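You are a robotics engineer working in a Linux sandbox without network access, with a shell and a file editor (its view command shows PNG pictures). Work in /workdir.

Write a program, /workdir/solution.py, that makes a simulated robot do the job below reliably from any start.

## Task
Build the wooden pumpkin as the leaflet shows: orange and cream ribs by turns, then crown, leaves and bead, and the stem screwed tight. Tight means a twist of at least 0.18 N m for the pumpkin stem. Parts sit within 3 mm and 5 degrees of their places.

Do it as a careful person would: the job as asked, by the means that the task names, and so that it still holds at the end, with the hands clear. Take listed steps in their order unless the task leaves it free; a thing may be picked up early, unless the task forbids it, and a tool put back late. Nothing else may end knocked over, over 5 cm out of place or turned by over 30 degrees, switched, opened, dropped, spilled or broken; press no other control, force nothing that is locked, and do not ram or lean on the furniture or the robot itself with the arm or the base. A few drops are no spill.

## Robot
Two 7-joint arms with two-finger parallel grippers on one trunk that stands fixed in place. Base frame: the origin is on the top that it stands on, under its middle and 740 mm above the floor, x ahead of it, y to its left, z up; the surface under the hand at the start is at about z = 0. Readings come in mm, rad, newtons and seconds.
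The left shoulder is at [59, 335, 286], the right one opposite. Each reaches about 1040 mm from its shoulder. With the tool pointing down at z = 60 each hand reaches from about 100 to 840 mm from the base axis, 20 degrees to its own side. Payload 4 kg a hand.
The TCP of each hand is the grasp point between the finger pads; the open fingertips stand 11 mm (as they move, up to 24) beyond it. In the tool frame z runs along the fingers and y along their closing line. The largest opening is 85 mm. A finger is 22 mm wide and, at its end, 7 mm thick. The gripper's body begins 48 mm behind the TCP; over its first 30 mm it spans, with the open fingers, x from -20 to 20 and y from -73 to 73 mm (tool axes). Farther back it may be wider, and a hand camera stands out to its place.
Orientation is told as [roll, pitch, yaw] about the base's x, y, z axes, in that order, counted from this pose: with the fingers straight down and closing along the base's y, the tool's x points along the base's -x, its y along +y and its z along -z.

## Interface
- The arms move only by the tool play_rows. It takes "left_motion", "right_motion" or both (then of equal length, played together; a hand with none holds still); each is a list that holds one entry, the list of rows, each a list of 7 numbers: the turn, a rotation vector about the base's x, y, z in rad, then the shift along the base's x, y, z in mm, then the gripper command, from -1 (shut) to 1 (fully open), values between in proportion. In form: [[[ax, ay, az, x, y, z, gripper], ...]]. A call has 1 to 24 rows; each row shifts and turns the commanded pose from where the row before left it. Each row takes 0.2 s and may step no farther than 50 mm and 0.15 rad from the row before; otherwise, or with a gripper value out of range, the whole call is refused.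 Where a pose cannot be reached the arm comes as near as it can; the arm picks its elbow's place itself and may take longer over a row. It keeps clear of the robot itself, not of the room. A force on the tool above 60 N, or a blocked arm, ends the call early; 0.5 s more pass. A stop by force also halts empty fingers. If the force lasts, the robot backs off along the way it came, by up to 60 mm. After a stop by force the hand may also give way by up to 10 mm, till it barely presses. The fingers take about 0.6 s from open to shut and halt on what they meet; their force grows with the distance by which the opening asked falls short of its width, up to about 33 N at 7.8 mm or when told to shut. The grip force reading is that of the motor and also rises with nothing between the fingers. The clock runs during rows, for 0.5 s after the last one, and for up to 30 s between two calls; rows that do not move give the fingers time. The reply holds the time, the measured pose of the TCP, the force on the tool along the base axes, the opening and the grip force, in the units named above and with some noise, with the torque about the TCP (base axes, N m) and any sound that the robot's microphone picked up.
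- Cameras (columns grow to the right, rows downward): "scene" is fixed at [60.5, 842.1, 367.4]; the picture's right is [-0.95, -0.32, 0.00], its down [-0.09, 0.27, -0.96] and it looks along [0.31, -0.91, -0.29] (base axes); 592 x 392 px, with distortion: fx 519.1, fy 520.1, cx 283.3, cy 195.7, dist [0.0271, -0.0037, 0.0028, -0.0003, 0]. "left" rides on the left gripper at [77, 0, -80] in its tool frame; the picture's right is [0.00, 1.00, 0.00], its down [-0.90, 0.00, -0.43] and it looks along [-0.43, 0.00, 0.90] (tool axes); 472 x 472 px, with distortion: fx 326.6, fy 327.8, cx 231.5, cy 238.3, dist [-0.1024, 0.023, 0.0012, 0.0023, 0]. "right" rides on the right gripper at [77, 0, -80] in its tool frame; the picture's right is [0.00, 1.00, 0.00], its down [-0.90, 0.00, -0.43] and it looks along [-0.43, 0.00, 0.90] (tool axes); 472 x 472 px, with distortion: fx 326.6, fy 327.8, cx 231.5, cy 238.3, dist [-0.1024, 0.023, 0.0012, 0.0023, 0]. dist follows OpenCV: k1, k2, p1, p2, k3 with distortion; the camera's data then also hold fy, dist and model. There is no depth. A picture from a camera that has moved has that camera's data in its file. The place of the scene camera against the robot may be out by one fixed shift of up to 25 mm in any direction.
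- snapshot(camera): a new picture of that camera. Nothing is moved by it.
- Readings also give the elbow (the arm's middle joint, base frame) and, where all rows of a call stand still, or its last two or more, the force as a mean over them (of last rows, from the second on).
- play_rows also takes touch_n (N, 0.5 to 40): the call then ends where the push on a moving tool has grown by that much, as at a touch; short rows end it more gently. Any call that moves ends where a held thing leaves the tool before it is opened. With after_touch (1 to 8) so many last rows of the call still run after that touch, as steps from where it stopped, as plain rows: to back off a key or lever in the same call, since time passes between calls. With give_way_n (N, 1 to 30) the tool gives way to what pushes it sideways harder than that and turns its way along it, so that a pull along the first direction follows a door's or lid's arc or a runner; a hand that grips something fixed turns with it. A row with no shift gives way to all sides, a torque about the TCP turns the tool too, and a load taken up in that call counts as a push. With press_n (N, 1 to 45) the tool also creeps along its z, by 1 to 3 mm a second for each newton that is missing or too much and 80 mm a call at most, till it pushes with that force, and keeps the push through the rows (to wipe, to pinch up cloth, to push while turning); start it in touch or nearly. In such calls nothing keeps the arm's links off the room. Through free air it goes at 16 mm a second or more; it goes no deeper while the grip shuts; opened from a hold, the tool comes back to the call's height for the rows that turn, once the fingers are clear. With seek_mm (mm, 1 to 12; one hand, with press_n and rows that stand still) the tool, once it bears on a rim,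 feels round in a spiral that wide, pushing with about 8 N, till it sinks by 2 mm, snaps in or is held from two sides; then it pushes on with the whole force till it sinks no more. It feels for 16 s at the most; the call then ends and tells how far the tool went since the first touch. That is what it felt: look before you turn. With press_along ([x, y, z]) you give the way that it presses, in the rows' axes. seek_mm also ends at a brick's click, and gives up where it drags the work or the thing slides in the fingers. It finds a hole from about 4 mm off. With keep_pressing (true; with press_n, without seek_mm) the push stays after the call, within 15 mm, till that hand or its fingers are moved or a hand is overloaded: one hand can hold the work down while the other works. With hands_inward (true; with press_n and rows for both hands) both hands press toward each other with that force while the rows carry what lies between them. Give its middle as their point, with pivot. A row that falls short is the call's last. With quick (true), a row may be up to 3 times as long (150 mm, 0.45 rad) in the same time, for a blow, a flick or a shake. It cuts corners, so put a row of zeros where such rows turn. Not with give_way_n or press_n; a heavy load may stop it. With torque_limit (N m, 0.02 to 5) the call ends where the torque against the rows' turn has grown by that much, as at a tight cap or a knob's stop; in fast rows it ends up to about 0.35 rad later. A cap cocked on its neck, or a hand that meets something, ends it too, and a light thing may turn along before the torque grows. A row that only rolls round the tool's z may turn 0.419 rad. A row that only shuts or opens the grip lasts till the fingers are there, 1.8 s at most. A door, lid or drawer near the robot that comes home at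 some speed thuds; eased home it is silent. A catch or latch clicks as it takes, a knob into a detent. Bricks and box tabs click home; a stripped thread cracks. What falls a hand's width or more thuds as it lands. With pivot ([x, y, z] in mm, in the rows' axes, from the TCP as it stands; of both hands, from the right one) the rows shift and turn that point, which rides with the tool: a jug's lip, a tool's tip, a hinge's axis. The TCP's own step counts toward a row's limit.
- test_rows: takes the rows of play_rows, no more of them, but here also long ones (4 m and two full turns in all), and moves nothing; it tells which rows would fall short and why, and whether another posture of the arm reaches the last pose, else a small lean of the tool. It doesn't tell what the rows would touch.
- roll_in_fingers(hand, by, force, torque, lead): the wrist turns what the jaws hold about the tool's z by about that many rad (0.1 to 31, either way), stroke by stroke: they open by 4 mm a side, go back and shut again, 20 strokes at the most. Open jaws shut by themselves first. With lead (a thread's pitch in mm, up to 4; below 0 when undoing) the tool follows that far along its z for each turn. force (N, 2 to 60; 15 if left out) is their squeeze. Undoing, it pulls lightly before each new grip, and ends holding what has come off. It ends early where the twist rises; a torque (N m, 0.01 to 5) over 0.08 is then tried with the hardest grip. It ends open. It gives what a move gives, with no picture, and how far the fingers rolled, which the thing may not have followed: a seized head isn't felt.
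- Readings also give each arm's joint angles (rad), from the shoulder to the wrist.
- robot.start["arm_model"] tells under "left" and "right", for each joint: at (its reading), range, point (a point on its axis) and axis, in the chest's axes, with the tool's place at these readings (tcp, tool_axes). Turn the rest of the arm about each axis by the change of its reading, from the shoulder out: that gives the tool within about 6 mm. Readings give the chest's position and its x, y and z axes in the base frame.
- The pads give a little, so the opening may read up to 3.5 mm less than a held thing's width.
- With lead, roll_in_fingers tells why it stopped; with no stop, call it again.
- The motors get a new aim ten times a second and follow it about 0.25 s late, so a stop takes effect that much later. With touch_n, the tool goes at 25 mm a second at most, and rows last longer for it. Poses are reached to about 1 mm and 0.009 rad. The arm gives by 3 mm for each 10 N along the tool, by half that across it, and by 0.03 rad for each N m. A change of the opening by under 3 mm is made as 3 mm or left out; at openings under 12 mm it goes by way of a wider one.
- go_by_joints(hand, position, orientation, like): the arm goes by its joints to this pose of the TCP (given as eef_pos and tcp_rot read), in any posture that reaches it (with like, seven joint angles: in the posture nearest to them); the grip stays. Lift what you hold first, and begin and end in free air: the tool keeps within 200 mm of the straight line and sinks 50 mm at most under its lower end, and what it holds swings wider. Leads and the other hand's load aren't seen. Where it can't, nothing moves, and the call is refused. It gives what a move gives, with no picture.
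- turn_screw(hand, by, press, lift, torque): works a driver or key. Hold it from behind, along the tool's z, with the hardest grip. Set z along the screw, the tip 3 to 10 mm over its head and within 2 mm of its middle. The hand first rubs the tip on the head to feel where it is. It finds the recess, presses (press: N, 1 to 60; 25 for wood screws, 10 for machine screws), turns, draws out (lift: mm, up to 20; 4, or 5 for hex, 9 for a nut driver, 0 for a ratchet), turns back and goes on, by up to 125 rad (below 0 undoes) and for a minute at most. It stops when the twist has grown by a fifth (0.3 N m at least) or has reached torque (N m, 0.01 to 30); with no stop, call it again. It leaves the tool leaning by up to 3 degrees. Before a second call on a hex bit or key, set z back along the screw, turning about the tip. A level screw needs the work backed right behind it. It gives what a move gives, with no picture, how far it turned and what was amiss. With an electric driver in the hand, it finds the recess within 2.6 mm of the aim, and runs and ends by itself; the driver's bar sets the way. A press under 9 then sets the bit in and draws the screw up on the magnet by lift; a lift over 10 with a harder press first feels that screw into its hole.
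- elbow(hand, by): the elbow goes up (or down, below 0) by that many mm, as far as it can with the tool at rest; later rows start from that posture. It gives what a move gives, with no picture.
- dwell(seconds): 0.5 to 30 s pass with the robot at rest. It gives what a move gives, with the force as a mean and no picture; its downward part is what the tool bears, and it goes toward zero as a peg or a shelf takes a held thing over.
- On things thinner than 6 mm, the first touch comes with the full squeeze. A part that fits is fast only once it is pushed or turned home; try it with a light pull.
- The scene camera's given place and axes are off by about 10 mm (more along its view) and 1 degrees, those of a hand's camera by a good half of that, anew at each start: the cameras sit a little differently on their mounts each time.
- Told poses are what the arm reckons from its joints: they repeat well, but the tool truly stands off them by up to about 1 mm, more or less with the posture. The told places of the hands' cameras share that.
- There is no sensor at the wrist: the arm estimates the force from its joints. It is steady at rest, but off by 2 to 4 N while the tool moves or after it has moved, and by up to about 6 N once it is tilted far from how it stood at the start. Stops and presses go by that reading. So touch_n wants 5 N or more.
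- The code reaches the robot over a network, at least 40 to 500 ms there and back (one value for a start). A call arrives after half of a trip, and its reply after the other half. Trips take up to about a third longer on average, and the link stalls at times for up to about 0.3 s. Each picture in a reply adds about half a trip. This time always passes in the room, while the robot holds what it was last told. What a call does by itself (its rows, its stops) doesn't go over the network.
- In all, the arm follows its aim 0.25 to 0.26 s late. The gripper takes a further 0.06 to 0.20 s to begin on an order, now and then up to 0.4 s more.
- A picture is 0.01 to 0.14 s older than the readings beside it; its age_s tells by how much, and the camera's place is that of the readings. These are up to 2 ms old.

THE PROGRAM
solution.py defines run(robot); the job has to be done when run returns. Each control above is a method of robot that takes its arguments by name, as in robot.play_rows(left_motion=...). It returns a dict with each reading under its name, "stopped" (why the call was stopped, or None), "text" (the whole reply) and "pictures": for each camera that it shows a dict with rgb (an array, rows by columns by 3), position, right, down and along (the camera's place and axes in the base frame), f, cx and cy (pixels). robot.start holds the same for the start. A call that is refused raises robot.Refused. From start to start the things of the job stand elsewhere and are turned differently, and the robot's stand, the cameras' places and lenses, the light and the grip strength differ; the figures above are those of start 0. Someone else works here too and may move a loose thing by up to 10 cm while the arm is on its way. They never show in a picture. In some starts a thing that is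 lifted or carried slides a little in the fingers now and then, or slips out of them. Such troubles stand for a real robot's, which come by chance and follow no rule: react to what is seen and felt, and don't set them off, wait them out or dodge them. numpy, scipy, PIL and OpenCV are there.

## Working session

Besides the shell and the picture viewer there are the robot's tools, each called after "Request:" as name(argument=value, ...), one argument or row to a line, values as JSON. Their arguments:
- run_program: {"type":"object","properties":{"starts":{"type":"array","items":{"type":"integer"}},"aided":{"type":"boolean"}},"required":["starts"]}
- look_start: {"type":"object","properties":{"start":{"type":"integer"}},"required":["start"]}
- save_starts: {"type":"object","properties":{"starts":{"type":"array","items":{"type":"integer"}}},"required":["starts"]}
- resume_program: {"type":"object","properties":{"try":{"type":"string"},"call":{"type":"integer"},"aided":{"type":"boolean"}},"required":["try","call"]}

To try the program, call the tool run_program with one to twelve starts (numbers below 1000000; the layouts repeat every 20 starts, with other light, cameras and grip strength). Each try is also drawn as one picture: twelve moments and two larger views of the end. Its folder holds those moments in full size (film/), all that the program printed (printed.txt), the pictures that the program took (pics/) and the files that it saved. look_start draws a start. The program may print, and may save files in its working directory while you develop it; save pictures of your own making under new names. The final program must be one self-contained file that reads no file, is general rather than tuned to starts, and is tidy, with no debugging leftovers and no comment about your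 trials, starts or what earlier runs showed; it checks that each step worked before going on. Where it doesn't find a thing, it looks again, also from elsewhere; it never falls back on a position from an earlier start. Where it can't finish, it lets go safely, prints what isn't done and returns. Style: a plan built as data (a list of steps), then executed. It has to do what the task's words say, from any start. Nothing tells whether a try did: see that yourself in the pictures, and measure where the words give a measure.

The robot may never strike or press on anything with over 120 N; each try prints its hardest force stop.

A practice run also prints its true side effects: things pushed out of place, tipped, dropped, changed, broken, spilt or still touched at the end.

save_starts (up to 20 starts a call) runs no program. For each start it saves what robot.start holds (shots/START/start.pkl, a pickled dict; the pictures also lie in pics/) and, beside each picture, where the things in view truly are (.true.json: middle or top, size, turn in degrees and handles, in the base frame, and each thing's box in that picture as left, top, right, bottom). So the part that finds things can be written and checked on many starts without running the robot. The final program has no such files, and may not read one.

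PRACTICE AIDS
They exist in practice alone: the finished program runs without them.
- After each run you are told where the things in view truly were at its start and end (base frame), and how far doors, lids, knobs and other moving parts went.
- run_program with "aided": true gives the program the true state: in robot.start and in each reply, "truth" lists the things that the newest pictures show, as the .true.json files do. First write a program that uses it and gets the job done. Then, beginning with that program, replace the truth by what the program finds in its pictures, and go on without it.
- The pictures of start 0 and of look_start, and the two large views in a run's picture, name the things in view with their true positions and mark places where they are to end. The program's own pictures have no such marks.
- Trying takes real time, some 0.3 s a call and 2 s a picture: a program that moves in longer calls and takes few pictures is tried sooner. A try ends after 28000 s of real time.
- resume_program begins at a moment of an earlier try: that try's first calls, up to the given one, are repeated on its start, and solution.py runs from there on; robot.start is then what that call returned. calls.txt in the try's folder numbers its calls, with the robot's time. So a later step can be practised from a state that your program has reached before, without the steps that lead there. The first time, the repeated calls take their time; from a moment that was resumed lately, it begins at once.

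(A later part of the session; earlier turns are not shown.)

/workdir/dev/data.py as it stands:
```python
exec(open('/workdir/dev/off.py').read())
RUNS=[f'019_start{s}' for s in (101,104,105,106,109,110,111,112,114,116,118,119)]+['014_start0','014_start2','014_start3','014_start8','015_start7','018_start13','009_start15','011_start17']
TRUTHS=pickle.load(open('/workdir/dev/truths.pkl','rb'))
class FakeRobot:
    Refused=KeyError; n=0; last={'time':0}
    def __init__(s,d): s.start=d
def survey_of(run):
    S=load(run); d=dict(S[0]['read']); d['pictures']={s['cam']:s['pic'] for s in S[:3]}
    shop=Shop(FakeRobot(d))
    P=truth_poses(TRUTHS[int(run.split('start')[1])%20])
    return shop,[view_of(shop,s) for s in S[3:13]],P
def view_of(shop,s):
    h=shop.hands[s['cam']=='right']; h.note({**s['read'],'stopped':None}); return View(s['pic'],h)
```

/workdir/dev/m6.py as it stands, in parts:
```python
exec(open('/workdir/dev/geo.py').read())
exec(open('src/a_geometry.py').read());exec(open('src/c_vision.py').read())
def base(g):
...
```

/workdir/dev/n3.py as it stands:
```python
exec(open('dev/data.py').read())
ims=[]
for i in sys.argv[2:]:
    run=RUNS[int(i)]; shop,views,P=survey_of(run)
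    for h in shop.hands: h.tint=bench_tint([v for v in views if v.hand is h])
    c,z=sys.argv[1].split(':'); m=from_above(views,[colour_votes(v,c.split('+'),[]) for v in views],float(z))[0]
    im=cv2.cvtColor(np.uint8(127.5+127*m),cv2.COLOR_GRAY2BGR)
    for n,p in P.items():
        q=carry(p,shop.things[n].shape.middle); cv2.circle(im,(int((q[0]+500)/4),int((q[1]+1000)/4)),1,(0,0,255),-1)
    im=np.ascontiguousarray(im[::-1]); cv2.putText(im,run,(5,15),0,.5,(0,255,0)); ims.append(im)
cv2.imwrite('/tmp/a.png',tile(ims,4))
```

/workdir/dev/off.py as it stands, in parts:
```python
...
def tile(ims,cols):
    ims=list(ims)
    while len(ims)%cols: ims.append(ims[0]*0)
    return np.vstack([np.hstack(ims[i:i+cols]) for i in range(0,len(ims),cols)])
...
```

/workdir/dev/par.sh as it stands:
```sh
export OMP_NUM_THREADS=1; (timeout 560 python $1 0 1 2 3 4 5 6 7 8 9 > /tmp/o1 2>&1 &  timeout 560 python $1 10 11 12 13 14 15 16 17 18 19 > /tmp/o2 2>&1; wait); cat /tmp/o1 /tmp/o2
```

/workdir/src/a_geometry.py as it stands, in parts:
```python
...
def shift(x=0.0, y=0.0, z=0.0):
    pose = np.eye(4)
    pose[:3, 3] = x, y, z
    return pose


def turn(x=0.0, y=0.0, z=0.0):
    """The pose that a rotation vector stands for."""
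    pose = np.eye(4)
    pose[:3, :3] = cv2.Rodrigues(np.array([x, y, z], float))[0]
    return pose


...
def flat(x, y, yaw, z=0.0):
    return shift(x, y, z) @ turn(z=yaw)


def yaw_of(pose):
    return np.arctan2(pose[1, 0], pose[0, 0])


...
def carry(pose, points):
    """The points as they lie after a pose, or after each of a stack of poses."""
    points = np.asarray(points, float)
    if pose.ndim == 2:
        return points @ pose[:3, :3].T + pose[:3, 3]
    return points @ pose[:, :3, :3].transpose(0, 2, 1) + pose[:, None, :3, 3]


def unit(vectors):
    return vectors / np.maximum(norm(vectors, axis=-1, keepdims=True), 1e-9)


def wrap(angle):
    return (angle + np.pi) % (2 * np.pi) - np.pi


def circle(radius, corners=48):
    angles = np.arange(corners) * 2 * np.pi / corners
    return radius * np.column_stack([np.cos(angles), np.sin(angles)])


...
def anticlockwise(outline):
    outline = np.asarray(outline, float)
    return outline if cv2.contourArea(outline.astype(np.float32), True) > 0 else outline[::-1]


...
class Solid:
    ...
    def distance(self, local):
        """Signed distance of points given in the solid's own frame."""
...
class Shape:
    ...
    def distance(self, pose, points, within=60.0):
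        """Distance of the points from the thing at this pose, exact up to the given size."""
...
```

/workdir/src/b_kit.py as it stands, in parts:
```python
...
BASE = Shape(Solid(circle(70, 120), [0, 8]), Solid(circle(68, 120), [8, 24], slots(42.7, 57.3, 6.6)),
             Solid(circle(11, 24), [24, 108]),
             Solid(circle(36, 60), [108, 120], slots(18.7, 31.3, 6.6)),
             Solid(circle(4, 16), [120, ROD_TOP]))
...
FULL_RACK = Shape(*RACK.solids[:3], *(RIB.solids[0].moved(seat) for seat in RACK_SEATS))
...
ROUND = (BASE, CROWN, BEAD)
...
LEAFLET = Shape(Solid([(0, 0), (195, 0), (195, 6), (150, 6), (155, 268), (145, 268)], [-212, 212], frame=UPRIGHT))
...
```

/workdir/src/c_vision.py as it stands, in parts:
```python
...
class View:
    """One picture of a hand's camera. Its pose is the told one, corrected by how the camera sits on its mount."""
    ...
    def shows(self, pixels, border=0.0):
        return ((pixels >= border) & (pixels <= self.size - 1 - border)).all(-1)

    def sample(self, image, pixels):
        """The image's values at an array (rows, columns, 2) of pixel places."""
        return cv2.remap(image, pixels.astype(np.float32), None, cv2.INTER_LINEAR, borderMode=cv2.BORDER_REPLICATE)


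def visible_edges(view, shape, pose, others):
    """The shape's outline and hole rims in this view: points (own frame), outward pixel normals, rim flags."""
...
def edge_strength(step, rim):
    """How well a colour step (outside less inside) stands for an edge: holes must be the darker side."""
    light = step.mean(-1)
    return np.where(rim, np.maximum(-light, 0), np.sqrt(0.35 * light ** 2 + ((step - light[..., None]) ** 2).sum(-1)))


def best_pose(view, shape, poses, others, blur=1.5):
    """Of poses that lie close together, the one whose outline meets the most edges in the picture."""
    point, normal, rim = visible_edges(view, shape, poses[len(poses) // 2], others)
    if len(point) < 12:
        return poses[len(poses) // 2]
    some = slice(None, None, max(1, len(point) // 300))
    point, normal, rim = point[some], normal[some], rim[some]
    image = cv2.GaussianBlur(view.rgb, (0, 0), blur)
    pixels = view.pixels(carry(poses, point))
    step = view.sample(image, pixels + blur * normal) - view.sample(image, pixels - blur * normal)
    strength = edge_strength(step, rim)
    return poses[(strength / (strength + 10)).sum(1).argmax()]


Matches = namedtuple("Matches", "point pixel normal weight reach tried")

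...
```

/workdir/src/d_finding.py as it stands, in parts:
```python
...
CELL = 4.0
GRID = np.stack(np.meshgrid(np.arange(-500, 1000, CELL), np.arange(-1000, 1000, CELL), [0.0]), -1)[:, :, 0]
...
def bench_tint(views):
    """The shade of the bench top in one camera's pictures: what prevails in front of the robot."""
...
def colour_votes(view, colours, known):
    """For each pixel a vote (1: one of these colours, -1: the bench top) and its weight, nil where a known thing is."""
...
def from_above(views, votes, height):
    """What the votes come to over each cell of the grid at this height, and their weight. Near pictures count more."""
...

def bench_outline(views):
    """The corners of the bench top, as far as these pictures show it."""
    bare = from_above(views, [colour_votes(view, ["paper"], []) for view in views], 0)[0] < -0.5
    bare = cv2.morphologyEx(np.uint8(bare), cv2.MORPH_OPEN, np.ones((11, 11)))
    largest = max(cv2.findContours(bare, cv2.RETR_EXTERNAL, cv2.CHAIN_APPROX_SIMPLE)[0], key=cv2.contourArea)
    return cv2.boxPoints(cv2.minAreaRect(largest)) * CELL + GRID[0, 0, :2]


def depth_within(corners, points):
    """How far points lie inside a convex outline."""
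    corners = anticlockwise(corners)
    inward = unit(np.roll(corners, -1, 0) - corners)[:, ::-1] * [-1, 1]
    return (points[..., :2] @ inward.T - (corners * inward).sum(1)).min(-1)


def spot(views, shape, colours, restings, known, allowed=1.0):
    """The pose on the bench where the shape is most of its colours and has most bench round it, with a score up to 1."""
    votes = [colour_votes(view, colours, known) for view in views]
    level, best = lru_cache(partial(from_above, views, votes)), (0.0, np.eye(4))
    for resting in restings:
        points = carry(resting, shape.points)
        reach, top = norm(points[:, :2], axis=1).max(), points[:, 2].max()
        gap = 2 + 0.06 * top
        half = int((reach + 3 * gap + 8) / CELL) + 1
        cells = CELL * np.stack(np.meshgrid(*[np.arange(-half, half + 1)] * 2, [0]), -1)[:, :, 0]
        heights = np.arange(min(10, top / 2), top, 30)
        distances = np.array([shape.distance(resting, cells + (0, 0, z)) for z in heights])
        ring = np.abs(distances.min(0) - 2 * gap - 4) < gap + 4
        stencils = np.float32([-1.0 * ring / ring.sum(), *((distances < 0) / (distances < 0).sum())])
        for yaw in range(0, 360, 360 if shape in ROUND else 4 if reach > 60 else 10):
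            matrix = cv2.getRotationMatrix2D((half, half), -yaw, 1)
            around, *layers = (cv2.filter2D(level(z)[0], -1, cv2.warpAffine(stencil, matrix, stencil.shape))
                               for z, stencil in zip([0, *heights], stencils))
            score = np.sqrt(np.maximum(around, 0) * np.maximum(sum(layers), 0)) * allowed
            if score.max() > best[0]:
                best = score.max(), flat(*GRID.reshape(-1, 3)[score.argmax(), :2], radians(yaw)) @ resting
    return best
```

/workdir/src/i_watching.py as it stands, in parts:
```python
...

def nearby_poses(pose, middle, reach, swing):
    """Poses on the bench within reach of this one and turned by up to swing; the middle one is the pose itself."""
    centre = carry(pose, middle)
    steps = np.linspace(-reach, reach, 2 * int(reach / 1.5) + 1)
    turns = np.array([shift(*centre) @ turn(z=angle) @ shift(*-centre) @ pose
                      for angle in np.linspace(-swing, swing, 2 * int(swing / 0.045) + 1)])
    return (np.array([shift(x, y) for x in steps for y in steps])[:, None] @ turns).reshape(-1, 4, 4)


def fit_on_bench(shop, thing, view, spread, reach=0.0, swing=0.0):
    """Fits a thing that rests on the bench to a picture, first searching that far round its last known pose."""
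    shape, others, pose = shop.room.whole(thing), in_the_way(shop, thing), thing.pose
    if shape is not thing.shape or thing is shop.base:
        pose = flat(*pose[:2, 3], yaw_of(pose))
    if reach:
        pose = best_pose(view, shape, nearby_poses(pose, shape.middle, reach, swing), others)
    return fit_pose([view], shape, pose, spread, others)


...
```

View /tmp/a.png

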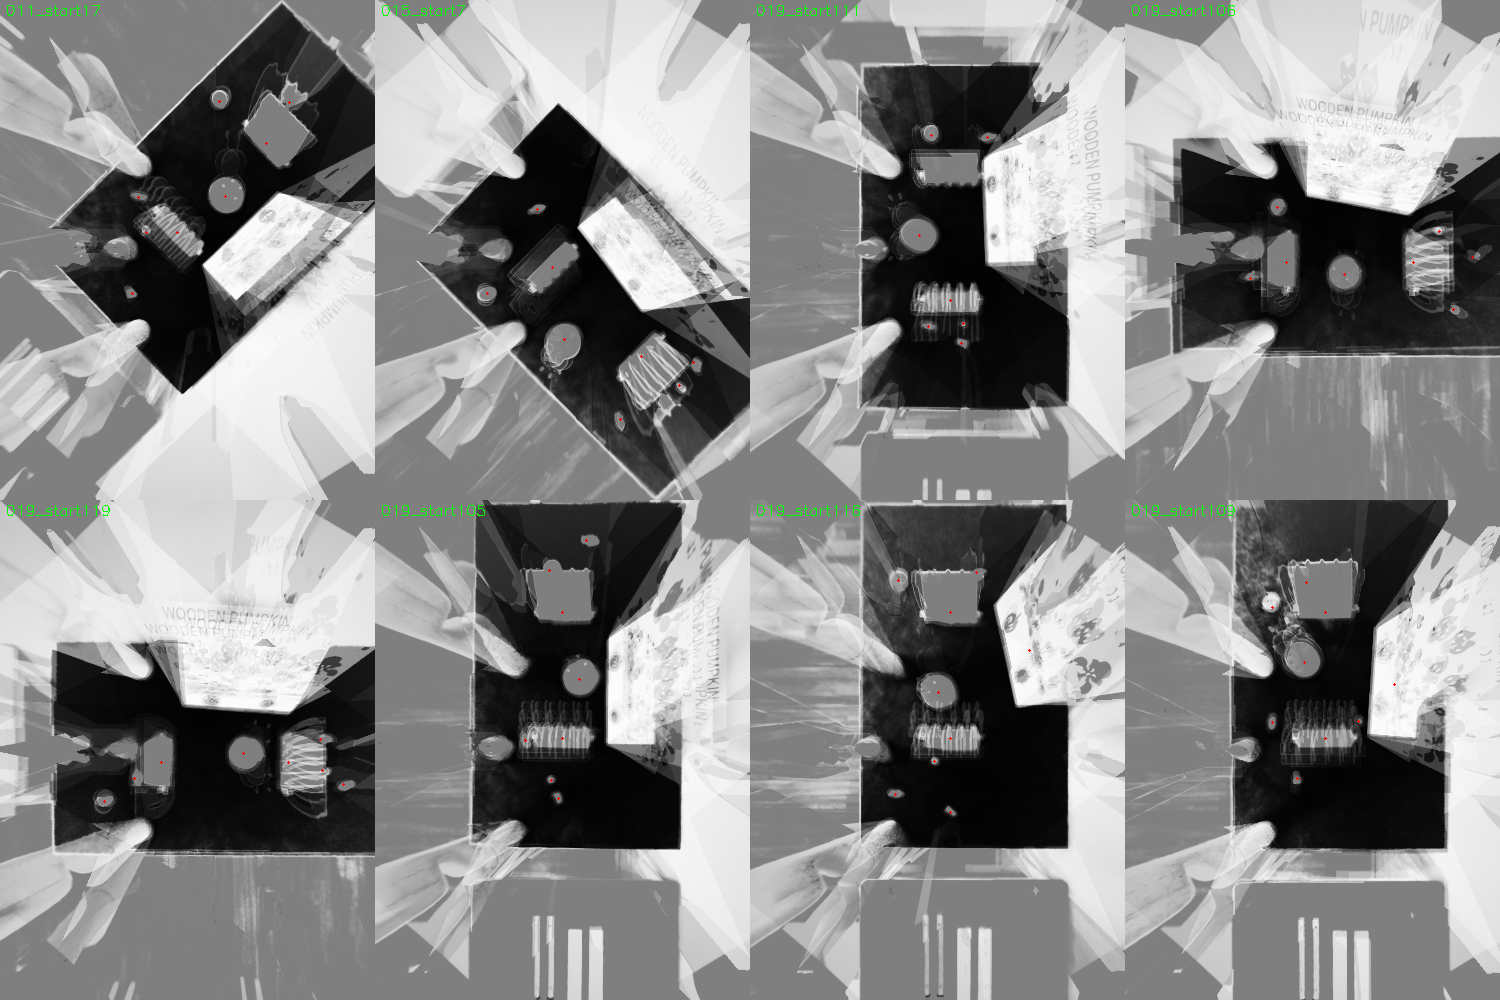

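```bash
cd /workdir; python - <<'E'
p='src/d_finding.py'; s=open(p).read()
a=s.index('def bench_outline'); 
s=s[:a]+'''def bench_outline(views):
    """The corners of the bench top, anticlockwise."""
    bare = from_above(views, [colour_votes(view, ["paper"], []) for view in views], 0)[0] < -0.35
    bare = cv2.morphologyEx(np.uint8(bare), cv2.MORPH_OPEN, np.ones((9, 9)))
    return anticlockwise(cv2.boxPoints(cv2.minAreaRect(np.float32(GRID[bare > 0, :2]))))


def sides_of(corners):
    """For each side of a convex outline its outward normal and its distance from the origin."""
    outward = unit(np.roll(corners, -1, 0) - corners)[:, ::-1] * [1, -1]
    return np.column_stack([outward, np.zeros(len(corners)), (corners * outward).sum(1)])


def depth_within(corners, points):
    sides = sides_of(corners)
    return (sides[:, 3] - points @ sides[:, :3].T).min(-1)


def rough_pose(level, shape, resting, allowed):
    """The pose on the bench at which a shape is most of its colours and has most bench round it, and a score up to 1."""
    points = carry(resting, shape.points)
    reach, top = norm(points[:, :2], axis=1).max(), points[:, 2].max()
    gap = 2 + 0.06 * top
    half = int((reach + 3 * gap + 8) / CELL) + 1
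    cells = CELL * np.stack(np.meshgrid(*[np.arange(-half, half + 1)] * 2, [0]), -1)[:, :, 0]
    heights = np.arange(min(10, top / 2), min(top, 140), 40)
    distances = np.array([shape.distance(resting, cells + (0, 0, z)) for z in heights])
    ring = np.abs(distances.min(0) - 2 * gap - 4) < gap + 4
    stencils, best = np.float32([-1.0 * ring / ring.sum(), *((distances < 0) / (distances < 0).sum())]), (-1.0, None)
    for yaw in range(0, 360, 360 if shape in ROUND else 10):
        matrix = cv2.getRotationMatrix2D((half, half), -yaw, 1)
        around, *layers = (cv2.filter2D(level(z), -1, cv2.warpAffine(stencil, matrix, stencil.shape))
                           for z, stencil in zip([0, *heights], stencils))
        score = np.sqrt(np.maximum(around, 0) * np.maximum(sum(layers), 0)) * allowed
        if score.max() > best[0]:
            best = score.max(), flat(*GRID.reshape(-1, 3)[score.argmax(), :2], radians(yaw)) @ resting
    return best


def snug_pose(views, votes, shape, pose, known):
    """Shifts and turns a pose till the shape's outline parts its colours from the bench. Gives a score and the pose."""
    size = norm(shape.high - shape.middle)
    for reach in size * np.array([0.3, 0.15, 0.15, 0.07, 0.03]):
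        poses, scores = nearby_poses(pose, shape.middle, reach, (shape not in ROUND) * 1.5 * reach / size, 3), 0.0
        for view, image in zip(views, votes):
            point, normal, rim = visible_edges(view, shape, pose, known)
            if (~rim).sum() > 10:
                scale = view.focal[0] / norm(carry(pose, shape.middle) - view.pose[:3, 3])
                blur, every = max(1.5, 0.3 * reach * scale), 1 + len(point) // 150
                image = cv2.GaussianBlur(image[..., 0], (0, 0), blur)
                steps = steps_across(view, image, poses, point[~rim][::every], blur * normal[~rim][::every])
                scores = scores - steps.sum(1) * every * scale
        pose = poses[np.argmax(scores)] if np.any(scores) else pose
    return np.max(scores), pose


def likely_pose(views, shape, colours, restings, known, allowed):
    """Where a thing most likely rests on the bench, by its colours. Gives a score up to 1 and the pose."""
    votes = [colour_votes(view, colours, known) for view in views]
    level = lru_cache(lambda height: np.minimum(from_above(views, votes, height)[0], allowed))
    rough = [rough_pose(level, shape, resting, allowed) for resting in restings]
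    poses = [pivoted(pose, shape.middle, yaw) for _, pose in rough for yaw in (0, np.pi)[:1 if shape in ROUND else 2]]
    snug = [snug_pose(views, votes, shape, pose, known) for pose in poses]
    print('     ',[round(a) for a,b in snug]) if DBG else 0
    return max(score for score, _ in rough), max(snug, key=lambda scored: scored[0])[1]
'''
open(p,'w').write(s)

p='src/c_vision.py'; s=open(p).read()
a=s.index('def best_pose'); b=s.index('Matches = ')
s=s[:a]+'''def pivoted(pose, middle, yaw):
    """The pose turned about the upright line through one of its points."""
    centre = carry(pose, middle)
    return shift(*centre) @ turn(z=yaw) @ shift(*-centre) @ pose


def nearby_poses(pose, middle, reach, swing, steps):
    """Poses on the bench within reach of this one and turned by up to swing; the middle one is the pose itself."""
    parts = np.linspace(-1, 1, 2 * steps + 1)
    turns = np.array([pivoted(pose, middle, yaw) for yaw in np.unique(swing * parts)])
    return (np.array([shift(reach * x, reach * y) for x in parts for y in parts])[:, None] @ turns).reshape(-1, 4, 4)


def steps_across(view, image, poses, points, outward):
    """For each pose and each point on the outline, the image's value just outside less that just inside."""
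    pixels = view.pixels(carry(poses, points))
    return view.sample(image, pixels + outward) - view.sample(image, pixels - outward)


def best_pose(view, shape, poses, others, blur=1.5):
    """Of poses that lie close together, the one whose outline meets the most edges in the picture."""
    point, normal, rim = visible_edges(view, shape, poses[len(poses) // 2], others)
    if len(point) < 12:
        return poses[len(poses) // 2]
    some = slice(None, None, max(1, len(point) // 300))
    steps = steps_across(view, cv2.GaussianBlur(view.rgb, (0, 0), blur), poses, point[some], blur * normal[some])
    strength = edge_strength(steps, rim[some])
    return poses[(strength / (strength + 10)).sum(1).argmax()]


'''+s[b:]
open(p,'w').write(s)
p='src/i_watching.py'; s=open(p).read()
a=s.index('def nearby_poses'); b=s.index('def fit_on_bench')
s=s[:a]+s[b:]
s=s.replace("nearby_poses(pose, shape.middle, reach, swing), others)","nearby_poses(pose, shape.middle, reach, swing, int(reach / 1.7)), others)")
open(p,'w').write(s)
E
cat > dev/n2.py <<'E'
exec(open('dev/data.py').read())
DBG=0
for i in map(int,sys.argv[1:]):
    run=RUNS[i]; shop,views,P=survey_of(run); T=shop.things
    for h in shop.hands: h.tint=bench_tint([v for v in views if v.hand is h])
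    B=bench_outline(views); allowed=np.float32(depth_within(B,GRID)>15)
    u=P['orange rack'][:3,1] if 'orange rack' in P else -P['cream rack'][:3,1]; mid=P['cream rack'][:3,3]+P['cream rack'][:3,0]*290.5; v=np.cross((0,0,1),u)
    U=(B-mid[:2])@u[:2]; V=(B-mid[:2])@v[:2]
    known=[]; out=[]; t0=time.time()
    for n,shape,cols in [('leaflet',LEAFLET,('paper',)),('base',BASE,('walnut',)),('orange rack',FULL_RACK,('orange',)),('cream rack',FULL_RACK,('cream','beech'))]+[(n,T[n].shape,(T[n].colour,)) for n in ('crown','large leaf','small leaf','bead','stem')]:
        sc,p=likely_pose(views,shape,cols,T[n].restings[:1],known,allowed); known.append((shape,p))
        d=(carry(p,shape.middle)-carry(P[n],shape.middle))[:2] if n in P else np.array([np.nan]*2); a=np.degrees(wrap(yaw_of(p)-yaw_of(P[n]))) if n in P and shape not in ROUND else 0
        out.append(f'{n[:3]} {sc:.2f} {norm(d):3.0f} {a:4.0f}')
    print(f'{run[9:]:3s}',np.sort(U)[2:].round(),'|'.join(out),round(time.time()-t0),flush=True)
E
sh dev/par.sh dev/n2.py
```

```text
101 [463. 490.] lea 0.59   3   -1|bas 0.83   2    0|ora 0.51   2   -1|cre 0.62   7   -1|cro 0.63   6    0|lar 0.71   5   -1|sma 0.65   7    1|bea 0.59   8    0|ste 0.69  11    1 15
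104 [467. 491.] lea 0.48 nan    0|bas 0.79  12    0|ora 0.54   7    1|cre 0.52  10   -1|cro 0.58   8    0|lar 0.55  11    0|sma 0.51   5  -21|bea 0.39  86    0|ste 0.46 341 -108 14
105 [470. 474.] lea 0.41 nan    0|bas 0.86   7    0|ora 0.49  10   -2|cre 0.53   5   -1|cro 0.35  13    0|lar 0.59  16   -1|sma 0.60   5   -3|bea 0.73   2    0|ste 0.79   2    0 16
106 [474. 474.] lea 0.43 nan    0|bas 0.87  10    0|ora 0.53   8    0|cre 0.55  11   -1|cro 0.72   7    0|lar 0.58  12  178|sma 0.51  12   -3|bea 0.75  13    0|ste 0.46   6  -41 16
109 [476. 489.] lea 0.42   4    1|bas 0.79   7    0|ora 0.46   9   -2|cre 0.49   2   -3|cro 0.46  11    0|lar 0.00 641   67|sma 0.71   5 -180|bea 0.58   3    0|ste 0.82   2    1 16
110 [475. 505.] lea 0.54  13   -1|bas 0.82   7    0|ora 0.50  14   -3|cre 0.53  11   -2|cro 0.57  17    0|lar 0.38  22    0|sma 0.61  13    0|bea 0.53  10    0|ste 0.51   6    2 16
111 [468. 468.] lea 0.37 nan    0|bas 0.82   7    0|ora 0.44 nan    0|cre 0.64  11    0|cro 0.69   7    0|lar 0.69   9   -1|sma 0.61  11   -0|bea 0.52  78    0|ste 0.42   8    2 16
112 [480. 480.] lea 0.42   4    1|bas 0.88   5    0|ora 0.53   3    1|cre 0.49  10   -2|cro 0.86   2    0|lar 0.82   1    1|sma 0.65  16 -177|bea 0.47 555    0|ste 0.38  13    3 15
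114 [472. 477.] lea 0.45   6    1|bas 0.81   9    0|ora 0.50   7    0|cre 0.59   7   -1|cro 0.62   9    0|lar 0.55  10    1|sma 0.67   9   -3|bea 0.61   5    0|ste 0.68   9    1 15
116 [468. 468.] lea 0.49   8    0|bas 0.87  10    0|ora 0.46  13    3|cre 0.52   4    1|cro 0.44  13    0|lar 0.33  29 -146|sma 0.78   5   -2|bea 0.70   4    0|ste 0.81   3    0 14
118 [476. 486.] lea 0.52   2    0|bas 0.90   2    0|ora 0.50   3   -0|cre 0.57   3   -1|cro 0.65   2    0|lar 0.47  21   -9|sma 0.76   2   -0|bea 0.73   7    0|ste 0.84   4   -2 14
119 [462. 473.] lea 0.39 nan    0|bas 0.83  10    0|ora 0.53  13   -0|cre 0.54   9    0|cro 0.61  18    0|lar 0.50  12   -3|sma 0.59   7 -169|bea 0.35  10    0|ste 0.57  18  158 15
0   [488. 488.] lea 0.60   4    0|bas 0.84   4    0|ora 0.48  12  179|cre 0.54   2    1|cro 0.64   6    0|lar 0.37  13   -2|sma 0.78   6    1|bea 0.75   4    0|ste 0.71   6   -3 16
2   [484. 484.] lea 0.55   5    0|bas 0.89   4    0|ora 0.50   5    2|cre 0.59   2    2|cro 0.74   4    0|lar 0.66   4   -1|sma 0.79   6    1|bea 0.88   5    0|ste 0.86   4   -2 16
3   [476. 482.] lea 0.47 nan    0|bas 0.83   6    0|ora 0.56   3    1|cre 0.49   2    4|cro 0.71   3    0|lar 0.64   5 -170|sma 0.61   9    1|bea 0.55   6    0|ste 0.71   7   -2 16
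8   [484. 484.] lea 0.41 nan    0|bas 0.86   4    0|ora 0.49   2   -2|cre 0.52   3    1|cro 0.63   8    0|lar 0.02 636   71|sma 0.64   3 -175|bea 0.62   4    0|ste 0.65   0   -3 16
7   [475. 481.] lea 0.52 nan    0|bas 0.83   8    0|ora 0.52   4   -1|cre 0.55   6    0|cro 0.72   4    0|lar 0.80   3   -0|sma 0.64   4    3|bea 0.64   3    0|ste 0.65   1 -169 16
13  [470. 485.] lea 0.57   4   -1|bas 0.75   4    0|ora 0.48   6   -1|cre 0.54   1   -2|cro 0.44   8    0|lar 0.00 608  -37|sma 0.69   2    4|bea 0.64   3    0|ste 0.67   4   -3 15
15  [472. 481.] lea 0.58   7    1|bas 0.83   6    0|ora 0.52   2   -0|cre 0.46   9   -1|cro 0.64   6    0|lar 0.67   5    2|sma 0.52  15  178|bea 0.35 307    0|ste 0.58  15 -179 15
17  [476. 481.] lea 0.53 nan    0|bas 0.92   6    0|ora 0.51   5   -3|cre 0.55   5    0|cro 0.69   5    0|lar 0.00 599  148|sma 0.70   6    3|bea 0.66   5    0|ste 0.78   7   -1 14
```

```bash
cd /workdir
grep -h "STOPPED\|SOUND" runs/*/log.txt runs/*/printed.txt | cut -c1-260 | sed 's/\[[0-9]*\]//' | sort | uniq -c | sort -rn | head -20; grep -h -A12 "roll" runs/018_start2/log.txt | head -60
```

```text
      5     play_rows STOPPED: stopped in row 6 (left hand): the force on the tool changed by as much as was asked; the commanded pose now lies on the row's line, as far along as the tool got
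      4     play_rows STOPPED: stopped in row 3 (left hand): the force on the tool changed by as much as was asked; the commanded pose now lies on the row's line, as far along as the tool got
      3     roll_in_fingers STOPPED: the twist at the wrist rose to the torque asked for
      2     SOUND ['heard: thud']
      1 STOPPED stopped in row 8 (left hand): the force on the tool changed by as much as was asked; the commanded pose now lies on the row's line, as far along as the tool got
      1 STOPPED stopped in row 4 (left hand): the force on the tool changed by as much as was asked; the commanded pose now lies on the row's line, as far along as the tool got
      1     play_rows STOPPED: stopped in row 5 (left hand): the force on the tool changed by as much as was asked; the commanded pose now lies on the row's line, as far along as the tool got
      1     play_rows STOPPED: stopped in row 19 (right hand): the held thing left the tool; the commanded pose is now the measured one
      1     play_rows STOPPED: stopped in row 14 (right hand): the held thing left the tool; the commanded pose is now the measured one
   [132] roll_in_fingers STOPPED: the twist at the wrist rose to the torque asked for
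ROLL 31 -0.9000000000000057 time: 424.0
left_eef_pos: [195.0, 563.6, 430.9]
left_tcp_rot: [-0.002, 0.0, 2.62]
left_wrist_force: [0.2, 0.1, -1.3]
left_mean force: [0.17, 0.07, -1.37]
left_moment: [0.07, 0.07, -0.21]
left_width: 85.1
left_gripper_force: 0.1
left_joint angles: [-1.278, -0.099, -0.194, 1.555, -0.019, 1.682, 1.604]
left_elbow: [42.0, 289.9, 704.0]
right_eef_pos: [358.3, 113.8, 227.4]
right_tcp_rot: [-0.019, -0.016, -3.131]
--
   [135] roll_in_fingers STOPPED: the twist at the wrist rose to the torque asked for
ROLL 31 0.19999999999998863 time: 439.7
left_eef_pos: [195.0, 563.6, 430.9]
left_tcp_rot: [-0.002, 0.0, 2.62]
left_wrist_force: [0.3, 0.2, -1.3]
left_mean force: [0.24, 0.09, -1.25]
left_moment: [0.04, 0.08, -0.21]
left_width: 85.1
left_gripper_force: 0.1
left_joint angles: [-1.278, -0.099, -0.194, 1.555, -0.019, 1.682, 1.604]
left_elbow: [42.0, 289.9, 704.0]
right_eef_pos: [357.6, 114.4, 227.6]
right_tcp_rot: [-0.014, -0.024, 2.674]
```

View /workdir/runs/004_start0/leaf0.png

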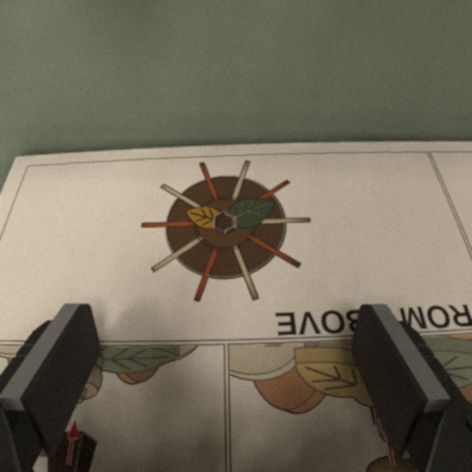

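```bash
cd /workdir; cat > dev/n4.py <<'E'
import cv2,numpy as np
im=cv2.imread('runs/004_start0/leaf0.png'); print(im.shape)
K=np.array([[326.6,0,231.5],[0,327.8,238.3],[0,0,1]]); D=np.array([-0.1024,0.023,0.0012,0.0023,0])
tips=np.array([(142,225),(153,270),(198,300.5),(256,299.5),(300,266),(310,220),(288.5,181),(247.5,161),(202,162.5),(162,186)],float)
un=cv2.undistort(im,K,D); t=cv2.undistortPoints(tips[:,None],K,D,P=K)[:,0]
a=np.radians(36*np.arange(10)); dst=np.c_[500+450*np.cos(a),500-450*np.sin(a)]
H,_=cv2.findHomography(t,dst); print(np.round(cv2.perspectiveTransform(t[None],H)[0]-dst))
out=cv2.warpPerspective(un,H,(1000,1000),flags=cv2.INTER_CUBIC); out=np.clip(out*1.7,0,255).astype(np.uint8)
for d in (195,200,205,325,330,335):
    p=lambda r:(int(500+r*np.cos(np.radians(d))),int(500-r*np.sin(np.radians(d))))
    cv2.line(out,p(330 if d<300 else 260),p(420),(255,255,0),1); cv2.putText(out,str(d),p(440),0,.4,(255,0,0))
cv2.circle(out,(500,500),2,(255,255,0),-1)
cv2.imwrite('/tmp/a.png',out)
E
python dev/n4.py
```

```text
(472, 472, 3)
[[ 2.  1.]
 [ 1.  0.]
 [-4.  1.]
 [ 1. -1.]
 [ 0. -0.]
 [ 0. -1.]
 [-0.  2.]
 [ 2. -0.]
 [-3.  1.]
 [ 0. -3.]]
```

View /tmp/a.png

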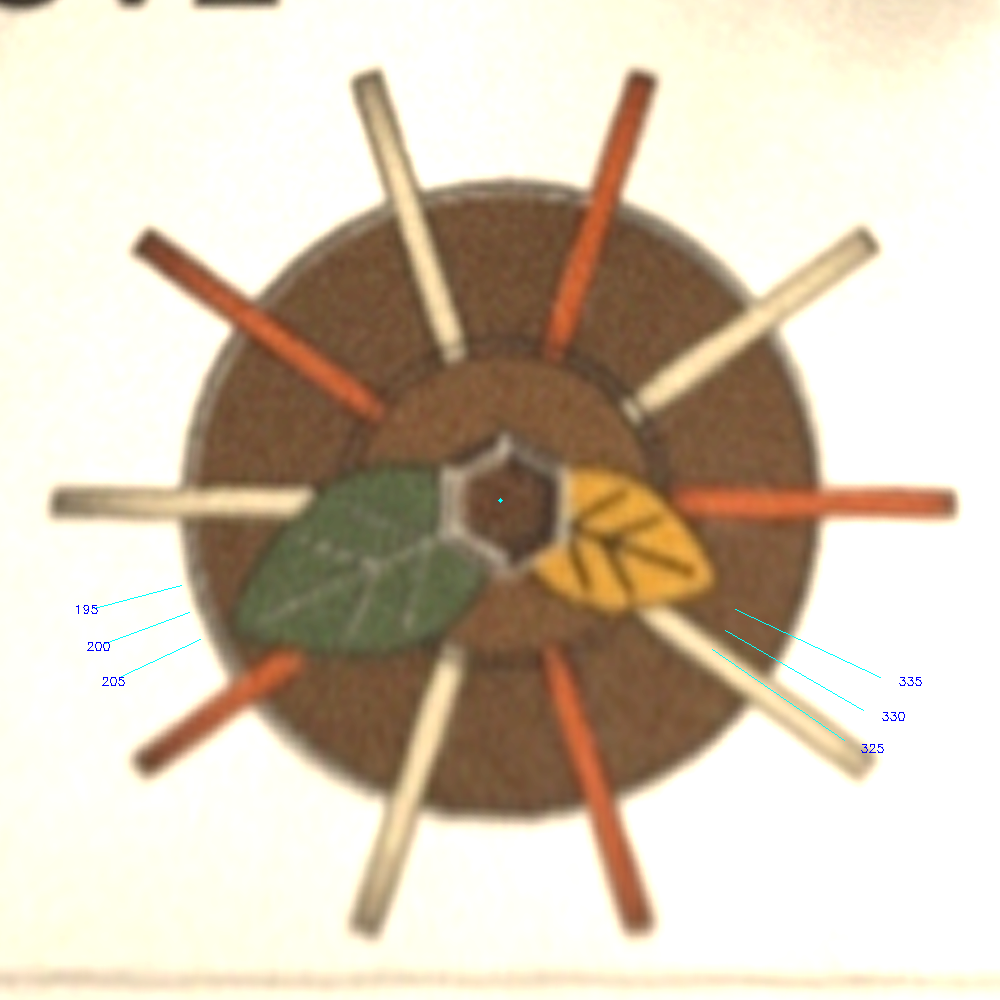

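```bash
cd /workdir; cat > dev/n5.py <<'E'
exec(open('dev/data.py').read())
DBG=0; ims=[]
for i in map(int,sys.argv[1:]):
    run=RUNS[i]; shop,views,P=survey_of(run)
    for h in shop.hands: h.tint=bench_tint([v for v in views if v.hand is h])
    B=bench_outline(views); allowed=np.float32(depth_within(B,GRID)>15)
    sc,p=likely_pose(views,LEAFLET,('paper',),[np.eye(4)],[],allowed)
    F=p@turn(y=np.arctan2(145,268))@turn(x=-np.pi/2)@turn(y=-np.pi/2)
    Y,Z=np.meshgrid(np.arange(230,-230,-1.),np.arange(320,-20,-1.)); pts=carry(p@turn(y=np.arctan2(145,268)),np.dstack([0*Y,Y,Z]))
    c=carry(p@turn(y=np.arctan2(145,268)),(0,110,45))
    v=min([v for v in views if v.shows(v.pixels(c[None]),30)[0] and v.pixels(c[None])[0,1]<300],key=lambda v:norm(v.pose[:3,3]-c)/max(.1,-unit(v.pose[:3,3]-c)@(p@turn(y=.5))[:3,0]))
    im=np.ascontiguousarray(v.sample(v.rgb,v.pixels(pts))[...,::-1].astype(np.uint8)); cv2.rectangle(im,(18,15),(442,320),(255,0,0),1); cv2.putText(im,run,(5,12),0,.5,(0,255,0)); ims.append(im)
cv2.imwrite('/tmp/a.png',tile(ims,4))
E
export OMP_NUM_THREADS=1; timeout 300 python dev/n5.py 0 1 2 3 6 11 14 15 16 19 4 9; ls start0/pics
```

```text
000_left.json
000_left.png
000_right.json
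000_right.png
000_scene.json
000_scene.png
```

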